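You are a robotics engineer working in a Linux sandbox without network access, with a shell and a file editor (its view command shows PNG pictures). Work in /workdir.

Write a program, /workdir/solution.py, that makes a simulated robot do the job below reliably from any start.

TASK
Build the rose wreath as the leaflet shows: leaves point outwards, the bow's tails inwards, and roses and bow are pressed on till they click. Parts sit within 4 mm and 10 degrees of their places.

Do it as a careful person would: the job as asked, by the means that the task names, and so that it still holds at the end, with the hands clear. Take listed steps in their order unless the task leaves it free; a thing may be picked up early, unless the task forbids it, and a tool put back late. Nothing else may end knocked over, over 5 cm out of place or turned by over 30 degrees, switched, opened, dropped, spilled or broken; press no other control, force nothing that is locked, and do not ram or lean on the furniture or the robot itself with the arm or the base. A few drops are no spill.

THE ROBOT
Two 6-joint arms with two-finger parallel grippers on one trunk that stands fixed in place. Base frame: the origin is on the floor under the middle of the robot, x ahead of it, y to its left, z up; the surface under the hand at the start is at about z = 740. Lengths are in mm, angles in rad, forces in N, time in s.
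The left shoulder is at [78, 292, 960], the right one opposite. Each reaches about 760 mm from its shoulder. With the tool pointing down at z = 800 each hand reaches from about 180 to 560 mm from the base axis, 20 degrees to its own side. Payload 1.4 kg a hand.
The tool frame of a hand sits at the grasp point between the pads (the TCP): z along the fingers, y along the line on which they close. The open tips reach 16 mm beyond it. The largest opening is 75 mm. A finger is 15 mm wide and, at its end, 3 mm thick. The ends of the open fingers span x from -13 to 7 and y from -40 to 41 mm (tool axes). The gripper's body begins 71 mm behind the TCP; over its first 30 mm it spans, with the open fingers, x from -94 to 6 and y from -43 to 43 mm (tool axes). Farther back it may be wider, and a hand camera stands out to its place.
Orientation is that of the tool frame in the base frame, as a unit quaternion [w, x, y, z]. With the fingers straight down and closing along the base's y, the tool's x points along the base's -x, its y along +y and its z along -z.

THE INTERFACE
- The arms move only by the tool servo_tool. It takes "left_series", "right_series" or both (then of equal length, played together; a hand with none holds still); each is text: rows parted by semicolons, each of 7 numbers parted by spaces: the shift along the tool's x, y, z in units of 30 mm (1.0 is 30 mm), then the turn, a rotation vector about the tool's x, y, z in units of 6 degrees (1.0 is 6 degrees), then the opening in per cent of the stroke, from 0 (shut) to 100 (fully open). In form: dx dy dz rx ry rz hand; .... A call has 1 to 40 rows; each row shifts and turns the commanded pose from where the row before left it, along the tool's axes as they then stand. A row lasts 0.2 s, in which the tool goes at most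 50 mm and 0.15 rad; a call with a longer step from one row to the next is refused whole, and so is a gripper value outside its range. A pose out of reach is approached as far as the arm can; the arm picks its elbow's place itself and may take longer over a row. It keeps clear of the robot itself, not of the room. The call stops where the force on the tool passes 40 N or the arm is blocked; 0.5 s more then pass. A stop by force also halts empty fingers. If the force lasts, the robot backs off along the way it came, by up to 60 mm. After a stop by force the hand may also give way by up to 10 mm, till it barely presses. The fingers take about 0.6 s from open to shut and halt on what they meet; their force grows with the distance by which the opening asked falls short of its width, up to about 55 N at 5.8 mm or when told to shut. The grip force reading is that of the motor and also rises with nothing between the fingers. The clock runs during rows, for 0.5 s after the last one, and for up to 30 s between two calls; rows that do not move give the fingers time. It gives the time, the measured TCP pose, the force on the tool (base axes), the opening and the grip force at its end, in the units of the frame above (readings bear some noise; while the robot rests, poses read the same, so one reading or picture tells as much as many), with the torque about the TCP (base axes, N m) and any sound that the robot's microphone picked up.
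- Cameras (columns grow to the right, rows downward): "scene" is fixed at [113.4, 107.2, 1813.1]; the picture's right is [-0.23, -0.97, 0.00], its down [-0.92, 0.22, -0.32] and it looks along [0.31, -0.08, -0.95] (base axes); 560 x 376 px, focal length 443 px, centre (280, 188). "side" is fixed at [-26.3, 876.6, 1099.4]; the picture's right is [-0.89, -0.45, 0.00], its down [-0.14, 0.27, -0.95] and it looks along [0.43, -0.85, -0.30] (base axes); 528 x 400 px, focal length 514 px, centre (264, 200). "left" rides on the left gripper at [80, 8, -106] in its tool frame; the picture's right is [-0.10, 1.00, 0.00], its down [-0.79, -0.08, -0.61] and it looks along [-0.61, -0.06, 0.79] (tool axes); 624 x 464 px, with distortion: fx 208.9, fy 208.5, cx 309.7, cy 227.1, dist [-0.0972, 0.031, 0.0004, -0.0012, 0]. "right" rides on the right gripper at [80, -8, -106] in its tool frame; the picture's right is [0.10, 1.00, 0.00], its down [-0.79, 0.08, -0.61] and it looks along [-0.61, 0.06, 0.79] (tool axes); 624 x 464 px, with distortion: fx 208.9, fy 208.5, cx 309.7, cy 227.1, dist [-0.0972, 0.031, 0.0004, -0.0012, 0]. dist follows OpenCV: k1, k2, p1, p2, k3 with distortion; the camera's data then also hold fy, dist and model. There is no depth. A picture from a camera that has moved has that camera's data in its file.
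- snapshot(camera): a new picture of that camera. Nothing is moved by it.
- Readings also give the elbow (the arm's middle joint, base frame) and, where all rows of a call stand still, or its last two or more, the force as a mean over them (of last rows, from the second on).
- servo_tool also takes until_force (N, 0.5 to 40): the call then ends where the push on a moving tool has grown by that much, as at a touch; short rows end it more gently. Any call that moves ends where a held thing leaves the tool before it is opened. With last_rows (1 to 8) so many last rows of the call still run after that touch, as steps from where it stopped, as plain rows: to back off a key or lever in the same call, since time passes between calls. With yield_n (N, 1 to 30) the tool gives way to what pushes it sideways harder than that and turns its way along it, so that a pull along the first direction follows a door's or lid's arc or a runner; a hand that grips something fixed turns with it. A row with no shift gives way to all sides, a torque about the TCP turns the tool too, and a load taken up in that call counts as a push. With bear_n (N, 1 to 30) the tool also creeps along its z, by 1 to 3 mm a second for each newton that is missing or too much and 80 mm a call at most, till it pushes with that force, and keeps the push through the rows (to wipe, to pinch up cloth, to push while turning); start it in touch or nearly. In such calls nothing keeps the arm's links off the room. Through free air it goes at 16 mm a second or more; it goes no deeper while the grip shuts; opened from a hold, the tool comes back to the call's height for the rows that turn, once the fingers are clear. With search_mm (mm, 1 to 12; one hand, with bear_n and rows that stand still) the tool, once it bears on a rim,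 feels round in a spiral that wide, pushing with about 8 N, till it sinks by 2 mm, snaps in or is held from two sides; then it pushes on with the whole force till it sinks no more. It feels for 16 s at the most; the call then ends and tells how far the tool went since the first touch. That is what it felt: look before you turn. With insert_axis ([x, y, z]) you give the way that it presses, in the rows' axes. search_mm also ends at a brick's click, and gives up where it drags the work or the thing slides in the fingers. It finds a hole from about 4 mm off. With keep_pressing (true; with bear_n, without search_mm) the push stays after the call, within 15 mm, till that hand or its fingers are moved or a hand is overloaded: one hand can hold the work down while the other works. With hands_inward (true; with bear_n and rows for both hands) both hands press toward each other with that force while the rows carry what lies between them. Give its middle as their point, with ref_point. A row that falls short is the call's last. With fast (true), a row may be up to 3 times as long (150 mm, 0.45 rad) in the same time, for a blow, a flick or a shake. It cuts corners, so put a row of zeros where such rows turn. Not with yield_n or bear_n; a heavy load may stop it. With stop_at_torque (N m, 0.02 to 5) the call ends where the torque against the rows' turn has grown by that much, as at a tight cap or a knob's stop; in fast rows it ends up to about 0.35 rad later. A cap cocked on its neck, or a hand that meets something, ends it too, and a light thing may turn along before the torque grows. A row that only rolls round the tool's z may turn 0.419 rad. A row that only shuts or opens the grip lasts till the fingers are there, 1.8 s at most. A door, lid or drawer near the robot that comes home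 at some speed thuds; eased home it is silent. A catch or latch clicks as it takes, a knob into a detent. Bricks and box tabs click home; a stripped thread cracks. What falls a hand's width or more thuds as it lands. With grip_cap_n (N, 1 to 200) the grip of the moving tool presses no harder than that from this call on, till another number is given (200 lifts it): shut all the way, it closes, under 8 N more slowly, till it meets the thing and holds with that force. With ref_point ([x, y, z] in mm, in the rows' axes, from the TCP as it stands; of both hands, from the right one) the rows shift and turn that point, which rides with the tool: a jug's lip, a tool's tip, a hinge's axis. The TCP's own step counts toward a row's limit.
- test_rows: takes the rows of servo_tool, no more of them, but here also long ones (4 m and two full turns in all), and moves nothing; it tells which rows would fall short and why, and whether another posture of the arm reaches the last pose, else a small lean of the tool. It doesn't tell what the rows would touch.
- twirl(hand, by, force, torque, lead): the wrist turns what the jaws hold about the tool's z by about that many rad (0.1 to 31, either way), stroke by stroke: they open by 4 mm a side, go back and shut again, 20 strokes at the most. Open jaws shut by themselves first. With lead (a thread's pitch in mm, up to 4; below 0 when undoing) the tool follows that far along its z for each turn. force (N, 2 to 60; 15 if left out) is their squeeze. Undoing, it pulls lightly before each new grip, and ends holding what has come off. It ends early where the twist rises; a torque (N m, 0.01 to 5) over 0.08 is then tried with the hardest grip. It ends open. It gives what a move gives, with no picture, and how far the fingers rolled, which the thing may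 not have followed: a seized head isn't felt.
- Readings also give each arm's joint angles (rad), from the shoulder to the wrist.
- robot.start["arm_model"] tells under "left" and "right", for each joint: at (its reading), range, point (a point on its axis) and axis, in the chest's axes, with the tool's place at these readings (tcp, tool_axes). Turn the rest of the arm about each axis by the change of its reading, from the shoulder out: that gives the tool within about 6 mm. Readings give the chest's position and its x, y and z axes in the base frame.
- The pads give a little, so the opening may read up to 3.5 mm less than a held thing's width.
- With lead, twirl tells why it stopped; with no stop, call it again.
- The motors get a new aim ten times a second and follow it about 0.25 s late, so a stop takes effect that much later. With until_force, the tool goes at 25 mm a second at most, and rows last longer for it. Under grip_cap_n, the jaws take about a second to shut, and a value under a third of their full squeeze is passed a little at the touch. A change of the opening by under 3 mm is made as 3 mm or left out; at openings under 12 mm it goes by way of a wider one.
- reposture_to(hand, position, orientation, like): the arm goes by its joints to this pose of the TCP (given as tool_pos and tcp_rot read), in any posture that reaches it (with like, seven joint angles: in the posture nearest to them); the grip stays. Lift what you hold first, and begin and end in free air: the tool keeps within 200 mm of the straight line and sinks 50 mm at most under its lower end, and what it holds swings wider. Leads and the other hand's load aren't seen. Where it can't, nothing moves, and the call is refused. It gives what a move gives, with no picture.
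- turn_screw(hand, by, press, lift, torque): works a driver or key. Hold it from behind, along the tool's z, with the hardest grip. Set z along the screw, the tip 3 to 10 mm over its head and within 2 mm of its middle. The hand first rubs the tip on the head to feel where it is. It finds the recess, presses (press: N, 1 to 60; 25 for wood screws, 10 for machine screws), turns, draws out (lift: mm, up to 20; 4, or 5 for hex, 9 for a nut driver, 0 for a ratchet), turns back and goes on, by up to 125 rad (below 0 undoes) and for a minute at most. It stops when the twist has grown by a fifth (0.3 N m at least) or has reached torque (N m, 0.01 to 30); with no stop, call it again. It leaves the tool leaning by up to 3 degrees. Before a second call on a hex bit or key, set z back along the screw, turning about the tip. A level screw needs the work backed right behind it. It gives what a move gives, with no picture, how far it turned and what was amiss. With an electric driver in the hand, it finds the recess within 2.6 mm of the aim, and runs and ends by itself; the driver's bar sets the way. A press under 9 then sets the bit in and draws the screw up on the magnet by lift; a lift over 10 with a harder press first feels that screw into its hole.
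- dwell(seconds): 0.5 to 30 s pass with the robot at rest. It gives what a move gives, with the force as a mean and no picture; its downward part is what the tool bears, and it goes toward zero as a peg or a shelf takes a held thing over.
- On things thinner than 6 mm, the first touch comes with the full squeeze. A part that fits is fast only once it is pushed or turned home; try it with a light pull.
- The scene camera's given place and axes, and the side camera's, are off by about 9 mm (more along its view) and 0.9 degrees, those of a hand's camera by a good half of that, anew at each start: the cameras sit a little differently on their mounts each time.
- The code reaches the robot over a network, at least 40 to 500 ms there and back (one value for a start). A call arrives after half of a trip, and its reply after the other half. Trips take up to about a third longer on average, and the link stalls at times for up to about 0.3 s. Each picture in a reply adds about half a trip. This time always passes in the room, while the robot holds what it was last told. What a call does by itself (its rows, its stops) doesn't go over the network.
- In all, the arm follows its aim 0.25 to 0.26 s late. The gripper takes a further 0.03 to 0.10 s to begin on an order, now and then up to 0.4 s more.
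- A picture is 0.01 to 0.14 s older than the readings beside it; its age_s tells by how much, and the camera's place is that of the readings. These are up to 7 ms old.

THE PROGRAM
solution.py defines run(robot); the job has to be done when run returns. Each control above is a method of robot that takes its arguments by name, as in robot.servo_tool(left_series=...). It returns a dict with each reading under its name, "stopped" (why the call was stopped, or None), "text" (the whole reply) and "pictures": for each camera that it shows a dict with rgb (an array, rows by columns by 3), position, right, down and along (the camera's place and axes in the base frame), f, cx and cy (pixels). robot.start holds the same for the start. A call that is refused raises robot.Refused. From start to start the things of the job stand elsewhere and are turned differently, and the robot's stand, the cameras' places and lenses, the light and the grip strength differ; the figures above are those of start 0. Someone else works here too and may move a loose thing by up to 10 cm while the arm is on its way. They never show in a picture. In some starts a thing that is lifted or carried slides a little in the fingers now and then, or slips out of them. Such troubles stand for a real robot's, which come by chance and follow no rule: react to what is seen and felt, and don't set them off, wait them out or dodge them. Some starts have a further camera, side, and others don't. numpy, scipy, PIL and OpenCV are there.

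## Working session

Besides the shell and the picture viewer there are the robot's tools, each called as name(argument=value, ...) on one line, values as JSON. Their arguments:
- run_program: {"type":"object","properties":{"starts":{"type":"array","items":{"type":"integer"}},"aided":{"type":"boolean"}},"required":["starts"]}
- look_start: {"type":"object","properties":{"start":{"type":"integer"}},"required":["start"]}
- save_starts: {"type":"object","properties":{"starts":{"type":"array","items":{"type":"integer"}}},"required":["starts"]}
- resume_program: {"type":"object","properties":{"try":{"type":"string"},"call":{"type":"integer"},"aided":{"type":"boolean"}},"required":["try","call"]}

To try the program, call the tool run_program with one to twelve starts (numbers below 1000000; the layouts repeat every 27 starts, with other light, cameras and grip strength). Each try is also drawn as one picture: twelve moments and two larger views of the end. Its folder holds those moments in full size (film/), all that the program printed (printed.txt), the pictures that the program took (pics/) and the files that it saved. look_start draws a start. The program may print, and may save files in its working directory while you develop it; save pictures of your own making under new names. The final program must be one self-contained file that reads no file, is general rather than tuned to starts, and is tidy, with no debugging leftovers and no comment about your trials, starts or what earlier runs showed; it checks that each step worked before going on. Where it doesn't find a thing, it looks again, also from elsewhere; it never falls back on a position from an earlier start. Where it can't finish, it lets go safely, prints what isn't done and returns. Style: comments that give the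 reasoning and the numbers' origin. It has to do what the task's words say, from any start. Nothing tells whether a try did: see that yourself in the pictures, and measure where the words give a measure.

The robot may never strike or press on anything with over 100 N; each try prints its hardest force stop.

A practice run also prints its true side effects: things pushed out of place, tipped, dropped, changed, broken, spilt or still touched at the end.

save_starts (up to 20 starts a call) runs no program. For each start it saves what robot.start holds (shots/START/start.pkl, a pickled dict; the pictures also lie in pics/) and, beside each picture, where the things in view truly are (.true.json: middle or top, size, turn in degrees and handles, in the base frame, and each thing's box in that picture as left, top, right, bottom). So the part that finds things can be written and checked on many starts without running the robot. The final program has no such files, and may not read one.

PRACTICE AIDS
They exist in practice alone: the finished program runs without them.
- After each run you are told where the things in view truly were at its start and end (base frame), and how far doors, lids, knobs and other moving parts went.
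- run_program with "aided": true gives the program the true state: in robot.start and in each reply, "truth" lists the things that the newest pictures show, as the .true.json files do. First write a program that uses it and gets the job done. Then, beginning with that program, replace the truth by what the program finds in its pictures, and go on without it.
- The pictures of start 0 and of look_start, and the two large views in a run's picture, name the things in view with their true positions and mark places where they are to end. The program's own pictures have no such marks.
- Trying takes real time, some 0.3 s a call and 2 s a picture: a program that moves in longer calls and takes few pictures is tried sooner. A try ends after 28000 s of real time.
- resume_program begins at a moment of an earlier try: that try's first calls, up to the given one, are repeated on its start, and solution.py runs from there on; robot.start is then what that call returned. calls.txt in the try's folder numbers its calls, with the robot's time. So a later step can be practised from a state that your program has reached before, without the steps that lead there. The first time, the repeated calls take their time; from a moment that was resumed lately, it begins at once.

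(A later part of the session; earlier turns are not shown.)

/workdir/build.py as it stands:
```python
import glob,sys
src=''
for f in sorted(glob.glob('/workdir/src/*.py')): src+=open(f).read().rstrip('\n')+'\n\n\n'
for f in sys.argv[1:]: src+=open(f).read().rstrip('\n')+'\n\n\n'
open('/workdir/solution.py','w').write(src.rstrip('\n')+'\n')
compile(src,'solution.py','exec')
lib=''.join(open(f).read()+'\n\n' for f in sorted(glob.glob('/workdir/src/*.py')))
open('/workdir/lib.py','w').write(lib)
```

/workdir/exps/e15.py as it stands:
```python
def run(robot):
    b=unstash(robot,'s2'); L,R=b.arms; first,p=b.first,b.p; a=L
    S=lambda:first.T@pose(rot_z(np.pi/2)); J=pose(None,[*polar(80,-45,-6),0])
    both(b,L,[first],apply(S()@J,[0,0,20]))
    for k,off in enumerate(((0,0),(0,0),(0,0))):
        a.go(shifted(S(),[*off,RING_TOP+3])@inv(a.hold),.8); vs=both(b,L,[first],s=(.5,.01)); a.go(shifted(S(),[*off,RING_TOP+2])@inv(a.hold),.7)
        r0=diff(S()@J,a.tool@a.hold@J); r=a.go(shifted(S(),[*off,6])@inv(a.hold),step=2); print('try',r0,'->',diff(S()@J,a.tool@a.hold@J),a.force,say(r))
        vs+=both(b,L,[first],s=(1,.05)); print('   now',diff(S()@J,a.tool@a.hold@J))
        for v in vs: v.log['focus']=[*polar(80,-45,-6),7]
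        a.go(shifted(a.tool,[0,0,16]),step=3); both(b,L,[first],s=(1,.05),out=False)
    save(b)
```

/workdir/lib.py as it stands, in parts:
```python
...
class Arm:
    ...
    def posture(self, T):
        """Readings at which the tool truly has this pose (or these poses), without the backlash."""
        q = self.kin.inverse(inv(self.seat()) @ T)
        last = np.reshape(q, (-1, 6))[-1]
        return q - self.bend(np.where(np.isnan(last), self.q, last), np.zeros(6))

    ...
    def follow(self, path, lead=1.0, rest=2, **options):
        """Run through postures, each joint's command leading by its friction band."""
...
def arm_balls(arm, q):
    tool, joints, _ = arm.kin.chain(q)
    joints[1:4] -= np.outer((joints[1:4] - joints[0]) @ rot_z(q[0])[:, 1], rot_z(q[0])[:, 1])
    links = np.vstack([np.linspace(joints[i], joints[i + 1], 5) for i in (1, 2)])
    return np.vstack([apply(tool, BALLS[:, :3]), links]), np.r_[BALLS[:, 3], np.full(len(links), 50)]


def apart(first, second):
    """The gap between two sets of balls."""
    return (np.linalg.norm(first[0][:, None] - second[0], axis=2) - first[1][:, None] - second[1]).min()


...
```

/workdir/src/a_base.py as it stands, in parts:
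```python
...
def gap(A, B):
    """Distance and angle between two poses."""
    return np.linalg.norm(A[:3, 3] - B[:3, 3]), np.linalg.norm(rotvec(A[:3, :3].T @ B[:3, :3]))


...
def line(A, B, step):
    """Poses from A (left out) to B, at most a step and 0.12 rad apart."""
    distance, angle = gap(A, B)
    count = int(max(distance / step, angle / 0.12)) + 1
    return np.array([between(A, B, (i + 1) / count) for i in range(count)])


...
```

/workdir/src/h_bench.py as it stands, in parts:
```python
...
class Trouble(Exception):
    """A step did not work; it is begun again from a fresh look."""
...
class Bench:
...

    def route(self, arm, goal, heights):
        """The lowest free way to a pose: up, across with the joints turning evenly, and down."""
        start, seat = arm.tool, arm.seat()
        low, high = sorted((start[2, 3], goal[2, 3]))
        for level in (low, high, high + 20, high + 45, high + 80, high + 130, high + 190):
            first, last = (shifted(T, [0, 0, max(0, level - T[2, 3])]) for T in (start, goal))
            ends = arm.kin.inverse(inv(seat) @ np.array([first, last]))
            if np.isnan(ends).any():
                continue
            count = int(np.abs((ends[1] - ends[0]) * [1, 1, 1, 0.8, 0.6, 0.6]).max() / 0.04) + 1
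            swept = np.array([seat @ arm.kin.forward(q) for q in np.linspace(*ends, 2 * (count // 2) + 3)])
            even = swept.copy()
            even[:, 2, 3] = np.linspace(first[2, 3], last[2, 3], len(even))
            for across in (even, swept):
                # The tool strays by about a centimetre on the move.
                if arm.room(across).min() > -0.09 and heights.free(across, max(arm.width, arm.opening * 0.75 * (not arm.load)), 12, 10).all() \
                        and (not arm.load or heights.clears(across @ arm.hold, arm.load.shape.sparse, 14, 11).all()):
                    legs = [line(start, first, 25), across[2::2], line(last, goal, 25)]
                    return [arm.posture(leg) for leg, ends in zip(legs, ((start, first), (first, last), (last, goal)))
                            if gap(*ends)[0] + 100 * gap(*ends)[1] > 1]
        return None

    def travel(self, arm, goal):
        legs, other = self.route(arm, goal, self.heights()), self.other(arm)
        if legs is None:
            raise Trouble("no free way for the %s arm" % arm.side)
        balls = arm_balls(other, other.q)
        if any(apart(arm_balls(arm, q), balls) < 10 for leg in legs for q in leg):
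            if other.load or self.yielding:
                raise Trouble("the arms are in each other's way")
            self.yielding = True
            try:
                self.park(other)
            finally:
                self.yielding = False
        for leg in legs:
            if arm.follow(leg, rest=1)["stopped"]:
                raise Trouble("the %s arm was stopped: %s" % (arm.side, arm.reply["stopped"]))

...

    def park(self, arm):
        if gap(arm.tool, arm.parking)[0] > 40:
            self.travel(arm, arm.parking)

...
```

resume_program(try="020_start0", call=66, aided=true)

```text
start 0: the program crashed; ended at 142 s after 1 calls; force stops 0; side effects: wreath arc2 is still touched; picture: runs/021_start0/film.png
truly, at the start (base frame, mm): looped wreath arc middle [584.0, 93.0, 751.0], turned -84.0 degrees; plain wreath arc middle [593.0, 306.0, 757.0], turned -77.0 degrees; plain wreath arc middle [460.0, 399.0, 765.0], turned -90.0 degrees; plain wreath arc middle [370.0, 463.0, 765.0], turned -108.0 degrees; leaf sprig middle [457.0, 239.0, 742.0], turned 67.0 degrees; leaf sprig middle [477.0, -160.0, 759.0], turned 0.0 degrees; leaf sprig middle [280.0, -104.0, 749.0], turned 7.0 degrees; leaf sprig middle [616.0, -58.0, 742.0], turned 74.0 degrees; leaf sprig middle [603.0, -300.0, 742.0], turned -58.0 degrees; wreath rose middle [343.0, 71.0, 756.0], turned -41.0 degrees; wreath rose middle [365.0, -329.0, 756.0], turned 51.0 degrees; wreath rose middle [402.0, -160.0, 770.0], turned -90.0 degrees; wreath rose middle [354.0, -253.0, 770.0], turned -13.0 degrees; wreath rose middle [266.0, -32.0, 756.0], turned 49.0 degrees; wreath rose middle [267.0, -286.0, 756.0], turned 55.0 degrees; satin bow middle [298.0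, 231.0, 754.0], turned -148.0 degrees
truly, at the end (base frame, mm): looped wreath arc middle [584.0, 93.0, 751.0], turned -84.0 degrees; plain wreath arc middle [593.0, 306.0, 757.0], turned -77.0 degrees; plain wreath arc middle [491.0, 151.0, 789.0], turned 9.0 degrees; plain wreath arc middle [370.0, 463.0, 765.0], turned -108.0 degrees; leaf sprig middle [457.0, 239.0, 742.0], turned 67.0 degrees; leaf sprig middle [477.0, -160.0, 759.0], turned 0.0 degrees; leaf sprig middle [280.0, -104.0, 749.0], turned 7.0 degrees; leaf sprig middle [616.0, -58.0, 742.0], turned 74.0 degrees; leaf sprig middle [603.0, -300.0, 742.0], turned -58.0 degrees; wreath rose middle [343.0, 71.0, 756.0], turned -41.0 degrees; wreath rose middle [365.0, -329.0, 756.0], turned 51.0 degrees; wreath rose middle [402.0, -160.0, 770.0], turned -90.0 degrees; wreath rose middle [354.0, -253.0, 770.0], turned -13.0 degrees; wreath rose middle [266.0, -32.0, 756.0], turned 49.0 degrees; wreath rose middle [267.0, -286.0, 756.0], turned 55.0 degrees; satin bow middle [298.0, 231.0, 754.0], turned -148.0 degrees
Traceback (most recent call last):
  File "solution.py", line 1281, in run
    both(b,L,[first],apply(S()@J,[0,0,20]))
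    ~~~~^^^^^^^^^^^^^^^^^^^^^^^^^^^^^^^^^^^
  File "solution.py", line 1264, in both
    v.append(b.view_of(target,lambda e:np.abs(e@e0)+4*np.abs(e[:,2]-.6),[w],(215,265,320)) if target is not None else b.snap(w)); T=a.tool@a.hold
             ~~~~~~~~~^^^^^^^^^^^^^^^^^^^^^^^^^^^^^^^^^^^^^^^^^^^^^^^^^^^^^^^^^^^^^^^^^^^^
  File "solution.py", line 1203, in view_of
    self.travel(arm, T)
    ~~~~~~~~~~~^^^^^^^^
  File "solution.py", line 1139, in travel
    raise Trouble("the arms are in each other's way")
<run_path>.Trouble: the arms are in each other's way
```

```bash
cd /workdir && python3 - <<'E'
s=open('src/h_bench.py').read()
s=s.replace("    def route(self, arm, goal, heights):","    def route(self, arm, goal, heights, balls=None):")
a=s.index("                    legs = [line(start, first, 25)"); b=s.index("    def park(self")
s=s[:a]+'''                    legs = [line(start, first, 25), across[2::2], line(last, goal, 25)]
                    legs = [arm.posture(leg) for leg, ends in zip(legs, ((start, first), (first, last), (last, goal)))
                            if gap(*ends)[0] + 100 * gap(*ends)[1] > 1]
                    least = balls and min(10, apart(arm_balls(arm, arm.q), balls) - 3)
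                    if not balls or all(apart(arm_balls(arm, q), balls) > least for leg in legs for q in leg):
                        return legs
        return None

    def travel(self, arm, goal):
        other, heights = self.other(arm), self.heights()
        legs = self.route(arm, goal, heights, arm_balls(other, other.q))
        if legs is None and goal is not arm.parking and self.route(arm, goal, heights) is not None:
            self.park(arm if other.load else other)
            legs = self.route(arm, goal, heights, arm_balls(other, other.q))
        if legs is None:
            raise Trouble("no free way for the %s arm" % arm.side)
        for leg in legs:
            if arm.follow(leg, rest=1)["stopped"]:
                raise Trouble("the %s arm was stopped: %s" % (arm.side, arm.reply["stopped"]))

'''+s[b:]
open('src/h_bench.py','w').write(s)
E
python3 build.py exps/dev.py exps/e15.py
```

```text
(no output)
```

resume_program(try="020_start0", call=66, aided=true)

```text
start 0: the program ran to its end; ended at 255 s after 82 calls; force stops 0; side effects: wreath arc2 is still touched; picture: runs/022_start0/film.png
truly, at the start (base frame, mm): looped wreath arc middle [584.0, 93.0, 751.0], turned -84.0 degrees; plain wreath arc middle [593.0, 306.0, 757.0], turned -77.0 degrees; plain wreath arc middle [460.0, 399.0, 765.0], turned -90.0 degrees; plain wreath arc middle [370.0, 463.0, 765.0], turned -108.0 degrees; leaf sprig middle [457.0, 239.0, 742.0], turned 67.0 degrees; leaf sprig middle [477.0, -160.0, 759.0], turned 0.0 degrees; leaf sprig middle [280.0, -104.0, 749.0], turned 7.0 degrees; leaf sprig middle [616.0, -58.0, 742.0], turned 74.0 degrees; leaf sprig middle [603.0, -300.0, 742.0], turned -58.0 degrees; wreath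 rose middle [343.0, 71.0, 756.0], turned -41.0 degrees; wreath rose middle [365.0, -329.0, 756.0], turned 51.0 degrees; wreath rose middle [402.0, -160.0, 770.0], turned -90.0 degrees; wreath rose middle [354.0, -253.0, 770.0], turned -13.0 degrees; wreath rose middle [266.0, -32.0, 756.0], turned 49.0 degrees; wreath rose middle [267.0, -286.0, 756.0], turned 55.0 degrees; satin bow middle [298.0, 231.0, 754.0], turned -148.0 degrees
truly, at the end (base frame, mm): looped wreath arc middle [584.0, 91.0, 751.0], turned -83.0 degrees; plain wreath arc middle [593.0, 306.0, 757.0], turned -77.0 degrees; plain wreath arc middle [491.0, 154.0, 769.0], turned 6.0 degrees; plain wreath arc middle [370.0, 463.0, 765.0], turned -108.0 degrees; leaf sprig middle [457.0, 239.0, 742.0], turned 67.0 degrees; leaf sprig middle [477.0, -160.0, 759.0], turned 0.0 degrees; leaf sprig middle [280.0, -104.0, 749.0], turned 7.0 degrees; leaf sprig middle [616.0, -58.0, 742.0], turned 74.0 degrees; leaf sprig middle [603.0, -300.0, 742.0], turned -58.0 degrees; wreath rose middle [343.0, 71.0, 756.0], turned -41.0 degrees; wreath rose middle [365.0, -329.0, 756.0], turned 51.0 degrees; wreath rose middle [402.0, -160.0, 770.0], turned -90.0 degrees; wreath rose middle [354.0, -253.0, 770.0], turned -13.0 degrees; wreath rose middle [266.0, -32.0, 756.0], turned 49.0 degrees; wreath rose middle [267.0, -286.0, 756.0], turned 55.0 degrees; satin bow middle [298.0, 231.0, 754.0], turned -148.0 degrees
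  inhand [ 0.2  0.4  1.  -0.2  0.2  0.8] [87. 84.] cam [-0.4  0.2 -0.2]
  arc [ 0.3  1.   0.3 -0.   0.  -0.2] [147. 420.] [163. 530.]
  inhand [ 0.   0.1  0.2 -0.2 -0.  -0.2] [78. 74.] cam [ 0.3  0.3 -0.4]
  arc [-1.5 -0.7 -0.3 -0.   0.  -0.1] [108. 394.] [112. 496.]
try [-0.7 -0.9 15.9 -0.1  0.1 -0. ] -> [-1.3 -0.5 13.6 -0.   0.  -0.1] [ 2.2 -0.1  6. ] 
  inhand [-0.1  0.2  0.5 -0.2 -0.1 -0.2] [78. 77.] cam [ 0.4  0.  -0.5]
  arc [ 0.1  0.  -0.2 -0.   0.  -0.1] [106. 389.] [110. 495.]
   now [-1.5  0.7 14.1 -0.3 -0.1 -0.3]
  inhand [ 0.   0.1  0.   0.  -0.1 -0.1] [77. 76.] cam [ 0.1  0.4 -1. ]
  arc [ 0.6 -1.2  0.7 -0.1  0.1 -0. ] [108. 390.] [113. 500.]
try [ 0.6  0.2 15.8  0.1 -0.2  0.1] -> [-1.5 -0.   7.7  0.2  0.3  0.1] [0.2 0.4 1.6] 
  inhand [-0.   0.1  0.3 -0.1 -0.5 -0.1] [79. 76.] cam [ 0.3  0.6 -0.4]
  arc [ 0.2 -0.8 -0.6  0.   0.  -0.2] [108. 394.] [110. 496.]
   now [-0.6  0.7  8.3  0.  -0.2  0.2]
  inhand [ 0.   0.   0.   0.  -0.  -0.1] [78. 76.] cam [ 0.2  0.5 -0.5]
  arc [ 0.5 -1.   0.3 -0.   0.   0.1] [106. 404.] [109. 509.]
try [-0.5 -0.6 16.2  0.   0.1  0.1] -> [ 0.2  1.5  6.1  0.3 -0.1  0.1] [-0.8  1.4  1.2] 
  inhand [-0.1  0.   0.2 -0.1 -0.6 -0.1] [80. 83.] cam [ 0.5  0.5 -0.6]
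  arc [-0.  -0.4 -0.1  0.   0.  -0. ] [113. 401.] [115. 502.]
   now [ 0.6  1.6  6.2  0.3 -0.8  0.1]
```

```bash
cd /workdir && ls && wc -l src/*.py exps/*.py && cat build.py
```

```text
ba.py
ba_run.py
build.py
cal1.py
cal2.py
cal3.py
dev.py
exps
fing.py
fit_leaf.py
fit_rb.py
kin0.py
lib.py
montage.py
pics
plot.py
reach.py
reach2.py
rect.py
runs
seen.py
shapefit.py
shapes0.py
shots
solution.py
src
src_old1
start0
tmp
truth.py
v.py
views.py
34 7
res 0.162 4672 tw=2.93(0.08) tt=1.21(0.31) tl=11.31(0.28) cw=3.43(0.08) ct=1.46(0.08) ch=8.50(0.01) x0=-1.07(0.23) y0=1.66(0.26) z0=7.49(0.39) phi=0.32(0.01) L=48.16(0.37) h1=27.25(5.77) h2=-16.24(5.87) h3=1.59(4.37) W=9.39(0.07) pw=0.85(0.01) qw=0.83(0.03) fold=0.14(0.17) fold2=-0.04(0.25) r0=-0.01(0.01) r1=0.04(0.06) bend=-1.00(0.14)
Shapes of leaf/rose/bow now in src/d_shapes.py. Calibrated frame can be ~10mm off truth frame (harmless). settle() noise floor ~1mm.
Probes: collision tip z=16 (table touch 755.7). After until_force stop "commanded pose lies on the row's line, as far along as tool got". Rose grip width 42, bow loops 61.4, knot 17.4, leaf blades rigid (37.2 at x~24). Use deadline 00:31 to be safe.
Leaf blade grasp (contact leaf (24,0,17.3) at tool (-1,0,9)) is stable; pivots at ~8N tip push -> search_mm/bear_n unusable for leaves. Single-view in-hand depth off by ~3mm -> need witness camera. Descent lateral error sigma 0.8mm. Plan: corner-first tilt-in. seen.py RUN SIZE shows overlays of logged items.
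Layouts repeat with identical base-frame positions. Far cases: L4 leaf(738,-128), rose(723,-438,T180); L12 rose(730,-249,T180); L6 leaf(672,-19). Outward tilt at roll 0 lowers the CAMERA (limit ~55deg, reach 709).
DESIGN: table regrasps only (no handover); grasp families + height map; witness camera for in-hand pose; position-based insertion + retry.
  181 src/a_base.py
  166 src/b_arm.py
  275 src/c_vision.py
  134 src/d_shapes.py
  119 src/e_calib.py
   91 src/f_space.py
   92 src/g_grasps.py
  129 src/h_bench.py
   92 exps/common.py
   68 exps/dev.py
    2 exps/e10.py
   26 exps/e11.py
   14 exps/e12.py
   14 exps/e13.py
    5 exps/e14.py
   11 exps/e15.py
   14 exps/e2.py
   17 exps/e3.py
   39 exps/e4.py
   25 exps/e5.py
   14 exps/e6.py
   26 exps/e7.py
   10 exps/e8.py
   14 exps/e9.py
 1578 total
import glob,sys
src=''
for f in sorted(glob.glob('/workdir/src/*.py')): src+=open(f).read().rstrip('\n')+'\n\n\n'
for f in sys.argv[1:]: src+=open(f).read().rstrip('\n')+'\n\n\n'
open('/workdir/solution.py','w').write(src.rstrip('\n')+'\n')
compile(src,'solution.py','exec')
lib=''.join(open(f).read()+'\n\n' for f in sorted(glob.glob('/workdir/src/*.py')))
open('/workdir/lib.py','w').write(lib)
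```

```bash
cd /workdir && cat src/a_base.py src/b_arm.py
```

```text
import copy
import functools
import re

import cv2
import numpy as np
from scipy.linalg import block_diag
from scipy.spatial.transform import Rotation

LOG = []  #DEV
# Lengths are in mm and angles in rad; a pose is a 4x4 matrix.
DEG = np.pi / 180
UP = np.array([0.0, 0.0, 1.0])
TABLE, BOARD_TOP = 740.0, 754.0
TOOL_DOWN = np.diag([-1.0, 1.0, -1.0])  # fingers straight down, closing along the base's y


# ---------------------------------------------------------------- geometry

def rot(vector):
    return cv2.Rodrigues(np.asarray(vector, float))[0]


def rotvec(R):
    return Rotation.from_matrix(R).as_rotvec()


def rot_x(angle):
    return rot([angle, 0, 0])


def rot_y(angle):
    return rot([0, angle, 0])


def rot_z(angle):
    return rot([0, 0, angle])


def pose(R=None, p=(0, 0, 0)):
    T = np.eye(4)
    if R is not None:
        T[:3, :3] = R
    T[:3, 3] = p
    return T


def inv(T):
    return pose(T[:3, :3].T, -T[:3, :3].T @ T[:3, 3])


def apply(T, points):
    return np.asarray(points, float) @ T[:3, :3].T + T[:3, 3]


def shifted(T, offset):
    return pose(T[:3, :3], T[:3, 3] + offset)


def unit(v):
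    return v / np.maximum(np.linalg.norm(v, axis=-1, keepdims=True), 1e-9)


def wrap(angle):
    return (angle + np.pi) % (2 * np.pi) - np.pi


def gap(A, B):
    """Distance and angle between two poses."""
    return np.linalg.norm(A[:3, 3] - B[:3, 3]), np.linalg.norm(rotvec(A[:3, :3].T @ B[:3, :3]))


def nudge(T, move, pivot):
    """Turn a pose about a pivot by move[3:], then shift it by move[:3]."""
    R = rot(move[3:])
    return pose(R, pivot - R @ pivot + move[:3]) @ T


def twist(A, B, pivot):
    """The move that nudges A into B."""
    D = B @ inv(A)
    return np.r_[apply(D, pivot) - pivot, rotvec(D[:3, :3])]


def screws(axes, points, pivot):
    """The moves at a pivot that unit turns about some axes make, as columns."""
    return np.vstack([np.cross(axes, pivot - points).T, np.transpose(axes)])


def freedoms(T, pivot):
    """The moves at a pivot that unit shifts along, and unit turns about, a frame's own axes make."""
    return np.hstack([np.vstack([T[:3, :3], np.zeros((3, 3))]), screws(T[:3, :3].T, T[:3, 3], pivot)])


def small(move):
    return pose(rot(move[3:]), move[:3])


def heading_of(T):
    return np.arctan2(T[1, 0], T[0, 0])


def between(A, B, share):
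    turn = rot(rotvec(B[:3, :3] @ A[:3, :3].T) * share)
    return pose(turn @ A[:3, :3], A[:3, 3] + share * (B[:3, 3] - A[:3, 3]))


def line(A, B, step):
    """Poses from A (left out) to B, at most a step and 0.12 rad apart."""
    distance, angle = gap(A, B)
    count = int(max(distance / step, angle / 0.12)) + 1
    return np.array([between(A, B, (i + 1) / count) for i in range(count)])


class Kinematics:
    """One arm: a yaw joint, three parallel pitch joints, a sideways wrist joint and a roll."""

    JOINTS = [0, 1, 3, 4, 5, 6]  # the third of the seven readings is always zero
    SQUARE = np.array([0, 0, 1, 1, 1, 0]) * np.pi / 2  # arm straight ahead, tool straight down

    def __init__(self, model, chest):
        self.at = np.array(model["at"])[self.JOINTS]
        self.points = np.array(model["point"])[self.JOINTS] + chest
        self.axes = unit(np.array(model["axis"])[self.JOINTS])
        self.tool = pose(Rotation.from_matrix(np.array(model["tool_axes"]).T).as_matrix(), np.array(model["tcp"]) + chest)
        self.low, self.high = np.array(model["range"])[self.JOINTS].T
        # Restate the arm in its square posture, in which the inverse has a closed form.
        tool, self.points, axes = self.chain(self.SQUARE)
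        self.at, self.axes, self.tool = self.SQUARE, np.round(axes), pose(TOOL_DOWN, tool[:3, 3])
        self.signs = self.axes.sum(1)
        self.foot = self.points[0, :2]
        wrist = np.array([self.points[5, 0], self.foot[1], self.points[4, 2]])
        self.wrist_in_tool = apply(inv(self.tool), wrist)
        plane = np.c_[self.points[1:4, 0] - self.foot[0], self.points[1:4, 2]]
        self.shoulder = plane[0]
        self.links = np.array([plane[1] - plane[0], plane[2] - plane[1], [wrist[0] - self.foot[0], wrist[2]] - plane[2]])

    def chain(self, q):
        """The tool's pose, and a point on and the direction of each joint's axis."""
        T, points, axes = np.eye(4), [], []
        for point, axis, angle in zip(self.points, self.axes, q - self.at):
            points.append(apply(T, point))
            axes.append(T[:3, :3] @ axis)
            R = rot(axis * angle)
            T = T @ pose(R, point - R @ point)
        return T @ self.tool, np.array(points), np.array(axes)

    def forward(self, q):
        return self.chain(q)[0]

    def jacobian(self, q):
        T, points, axes = self.chain(q)
        return screws(axes, points, T[:3, 3])

    def inverse(self, T):
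        """Joint angles for one pose or a stack of them; NaN where the arm is too short."""
        R, p = T[..., :3, :3], T[..., :3, 3]
        wrist = p + R @ self.wrist_in_tool
        dx, dy = wrist[..., 0] - self.foot[0], wrist[..., 1] - self.foot[1]
        azimuth = np.arctan2(dy, dx)
        c, s = np.cos(azimuth)[..., None], np.sin(azimuth)[..., None]
        M = R @ TOOL_DOWN
        row_x, row_y, row_z = c * M[..., 0, :] + s * M[..., 1, :], c * M[..., 1, :] - s * M[..., 0, :], M[..., 2, :]
        lean = -np.arcsin(np.clip(row_y[..., 2], -1, 1))
        pitch = np.arctan2(row_x[..., 2], row_z[..., 2])
        roll = np.arctan2(row_y[..., 0], row_y[..., 1])
        lengths = np.linalg.norm(self.links, axis=1)
        rests = np.arctan2(self.links[:, 0], self.links[:, 1])
        out = np.hypot(dx, dy) - lengths[2] * np.sin(rests[2] + pitch) - self.shoulder[0]
        up = wrist[..., 2] - lengths[2] * np.cos(rests[2] + pitch) - self.shoulder[1]
        with np.errstate(invalid="ignore"):
            bend = np.arccos((out ** 2 + up ** 2 - lengths[0] ** 2 - lengths[1] ** 2) / (2 * lengths[0] * lengths[1]))
        upper = np.arctan2(out, up) - np.arctan2(lengths[1] * np.sin(bend), lengths[0] + lengths[1] * np.cos(bend))
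        first, second = upper - rests[0], bend - rests[1] + rests[0]
        return np.stack([azimuth, first, second, pitch - first - second, lean, roll], -1) * self.signs + self.at

    def margin(self, q):
        """How far the joints are from their stops, and the elbow from stretched out (below 0: out of reach)."""
        stretched = self.at[2] - np.arctan2(*self.links[1]) + np.arctan2(*self.links[0])
        room = np.minimum(np.minimum(q - self.low, self.high - q).min(-1), (q[..., 2] - stretched - 0.3) / 2)
        return np.nan_to_num(room, nan=-1.0)
class Arm:
    """One arm: where its tool truly is, and how to bring it to a place in spite of the friction in its joints."""

    # A joint only starts once its command leads by enough to break its friction, so it rests within a band
    # round the command.  Half widths and middles (reading minus command), from slow to-and-fro steps.
    BAND = np.array([7.5, 23.0, 14.0, 11.0, 11.0, 10.0]) / 1000
    BIAS = np.array([0.0, 0.0, 4.0, 0.0, 0.0, 0.0]) / 1000
    STILL = np.array([0.7, 0.7, 1.0, 1.5, 2.0, 4.0]) / 1000  # smaller joint moves (0.3 mm at the tool) are left out
    # The errors of the readings, as usual value and spread: six numbers each for the joints' zeros, their backlash
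    # and their sag per metre of lever, and for the seats of the shoulder and of the camera.
    USUAL = np.r_[np.zeros(6), -0.003, -0.002, -0.0005, -0.0005, -0.0013, -0.0008, np.zeros(18)]
    SPREAD = np.r_[[0.04] * 6, [0.0007] * 6, 1e-6, 0.02, 0.05, 0.05, 0.02, 1e-6,
                   4, 3, 4, 0.006, 0.018, 0.006, 5, 5, 6, 0.007, 0.007, 0.007]

    def __init__(self, robot, side):
        self.robot, self.side, self.sign = robot, side, 1 if side == "left" else -1
        self.kin = Kinematics(robot.start["arm_model"][side], np.array(robot.start["chest position"]))
        self.shoulder = pose(None, [*self.kin.foot, self.kin.shoulder[1]])
        self.errors = self.USUAL.copy()
        self.trace = []  #DEV
        self.slack = np.zeros(6)  # the side of its backlash on which each joint lies, -1 to 1
        self.opening = 100.0
        self.load = self.hold = None  # the part in the fingers, and its pose in the tool frame
        self.parking = pose(rot_z(0.9 * self.sign) @ TOOL_DOWN, [200, 520 * self.sign, 930])  # out of the scene camera's way
        self.q = None
        self.take(robot.start)
        self.command = self.read
        self.mount = inv(self.read) @ camera_pose(robot.start["pictures"][side])

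    # ---- where it is

    def take(self, reply):
        self.reply = reply
        w, x, y, z = reply[self.side + "_tcp_rot"]
        self.note(pose(Rotation.from_quat([x, y, z, w]).as_matrix(), reply[self.side + "_tool_pos"]))
        self.width = reply[self.side + "_width"]
        self.force = np.array(reply.get(self.side + "_mean force", reply[self.side + "_ft_force"]))

    def note(self, read):
        q = self.kin.inverse(read)
        if self.q is not None:
            self.slack = np.clip(self.slack + (q - self.q) / 0.004, -1, 1)
        self.read, self.q = read, q

    def seat(self):
        return self.shoulder @ small(self.errors[18:24]) @ inv(self.shoulder)

    def bends(self, q, slack):
        """What each of the joints' 18 errors is multiplied by."""
        return np.array([np.ones(6), slack, self.kin.jacobian(q)[2] / 1000])

    def bend(self, q, slack):
        return (self.bends(q, slack) * self.errors[:18].reshape(3, 6)).sum(0)

    @property
    def tool(self):
        return self.seat() @ self.kin.forward(self.q + self.bend(self.q, self.slack))

    @property
    def eye(self):
        """The camera in the tool frame."""
        return self.mount @ small(self.errors[24:])

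    def camera(self, q, slack):
        """The camera's true pose at these readings, and its move for a unit of each error."""
        bends, seat = self.bends(q, slack), self.seat()
        tool, points, axes = self.kin.chain(q + (bends * self.errors[:18].reshape(3, 6)).sum(0))
        T = seat @ tool @ self.eye
        joints = screws(axes @ seat[:3, :3].T, apply(seat, points), T[:3, 3])
        return T, np.hstack([*(joints * bends[:, None]), freedoms(self.shoulder, T[:3, 3]), freedoms(T, T[:3, 3])])

    def posture(self, T):
        """Readings at which the tool truly has this pose (or these poses), without the backlash."""
        q = self.kin.inverse(inv(self.seat()) @ T)
        last = np.reshape(q, (-1, 6))[-1]
        return q - self.bend(np.where(np.isnan(last), self.q, last), np.zeros(6))

    def room(self, T):
        return self.kin.margin(self.posture(T))

    # ---- moving

    def send(self, poses, **options):
        """Play commanded poses, cut into rows within the limits of 50 mm and 0.15 rad."""
        rows = [self.command]
        for T in poses:
            start = rows[-1]
            distance, angle = gap(start, T)
            count = int(max(distance / 48, angle / 0.145)) + 1
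            rows += [between(start, T, (i + 1) / count) for i in range(count)]
        for begin in range(1, len(rows), 40):
            series = []
            for T in rows[begin:begin + 40]:
                step = inv(self.command) @ T
                move = np.r_[step[:3, 3].round(1), rotvec(step[:3, :3]).round(3)]  # the robot keeps no finer steps
                series.append(" ".join(f"{x:.6f}" for x in [*move[:3] / 30, *move[3:] / (6 * DEG), self.opening]))
                self.command = self.command @ small(move)
            self.take(self.robot.servo_tool(**{self.side + "_series": "; ".join(series)}, **options))
            if self.reply["stopped"]:
                # After a stop the command lies on that row's line, as far along as the tool got.
                told = re.search(r"row (\d+)", self.reply["stopped"] + self.reply["text"])
                row = min(begin + int(told[1]) - 1 if told else begin, len(rows) - 1)
                way = unit(rows[row][:3, 3] - rows[row - 1][:3, 3])
                self.command = shifted(rows[row - 1], way * ((self.read - rows[row - 1])[:3, 3] @ way))
                break
        return self.reply

    def follow(self, path, lead=1.0, rest=2, **options):
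        """Run through postures, each joint's command leading by its friction band."""
        start = before = self.q
        held = np.clip(self.kin.inverse(self.command) - self.q + self.BIAS, -0.7 * self.BAND, 0.7 * self.BAND)
        poses, way, run = [], np.zeros(6), np.zeros(6)
        for q in path:
            moves = np.abs(q - before) > self.STILL
            turned = moves & (np.sign(q - before) != way)
            way = np.where(moves, np.sign(q - before), way)
            run = np.where(turned, 0, run) + np.where(moves, np.abs(q - before), 0)
            before = np.where(moves, q, before)
            poses.append(self.kin.forward(before - self.BIAS + np.where(way == 0, held, lead * way * self.BAND)))
        self.send(poses + poses[-1:] * rest, **options)
        if not self.reply["stopped"]:
            # The command is not reported.  A joint that has run rests at the edge of its band, which shows it.
            aim = self.kin.inverse(self.command)
            miss = self.q - self.BIAS + way * self.BAND - aim
            self.command = self.kin.forward(aim + np.where(run > 0.03, np.where(np.abs(miss) > 0.015, 0.7, 0.25) * miss, 0))
        return self.reply

    def go(self, T, within=None, step=40.0, **options):
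        """Move along a straight line; with a tolerance, stop a little short and then settle."""
        if within is None or not self.near(T, 4):
            path = self.posture(line(self.tool, T, step))
            self.follow(path - self.errors[6:12] * np.sign(path[-1] - self.q), 1.0 if within is None else 0.85, **options)
        if within is not None and not self.reply["stopped"]:
            self.settle(T, within)
        return self.reply

    def near(self, T, within):
        distance, angle = gap(self.tool, T)
        return max(distance, 70 * angle) < within

    def settle(self, T, within, tries=10):
        """Nudge each joint's command till the tool is near enough; a joint that must turn back first crosses its band."""
        goal, moved = self.posture(T), np.ones(6, bool)
        for _ in range(tries):
            self.trace.append(gap(self.tool, T)[0])  #DEV
            if self.near(T, within) or self.reply["stopped"]:
                break
            miss = goal - self.q - self.errors[6:12] * self.slack
            lead = self.kin.inverse(self.command) - self.q + self.BIAS
            way, before = np.sign(miss), self.q
            pushed = np.maximum(way * lead + np.abs(miss) * 0.8 + np.where(moved, 0, 0.12 * self.BAND), 0.6 * self.BAND + 0.6 * np.abs(miss))
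            wanted = np.abs(miss) > self.STILL * within * 1.2
            lead = np.where(wanted, way * np.minimum(pushed, 1.7 * self.BAND + np.abs(miss)), np.clip(lead, -0.7 * self.BAND, 0.7 * self.BAND))
            aim = self.kin.forward(self.q - self.BIAS + lead)
            self.send([between(self.command, aim, 0.7)] + [aim] * 3)
            moved = ~wanted | (way * (self.q - before) > 0.3 * np.abs(miss))

    def swing(self, T):
        """Move with all joints turning evenly, which never leaves their ranges."""
        goal = self.posture(T)
        count = int(np.abs((goal - self.q) * [1, 1, 1, 0.8, 0.6, 0.6]).max() / 0.07) + 1
        return self.follow(np.linspace(self.q, goal, count + 1)[1:])

    def grip(self, width, **options):
        self.opening = np.clip(width / 0.75, 0, 100)
        return self.send([self.command] * 5, **options)
```

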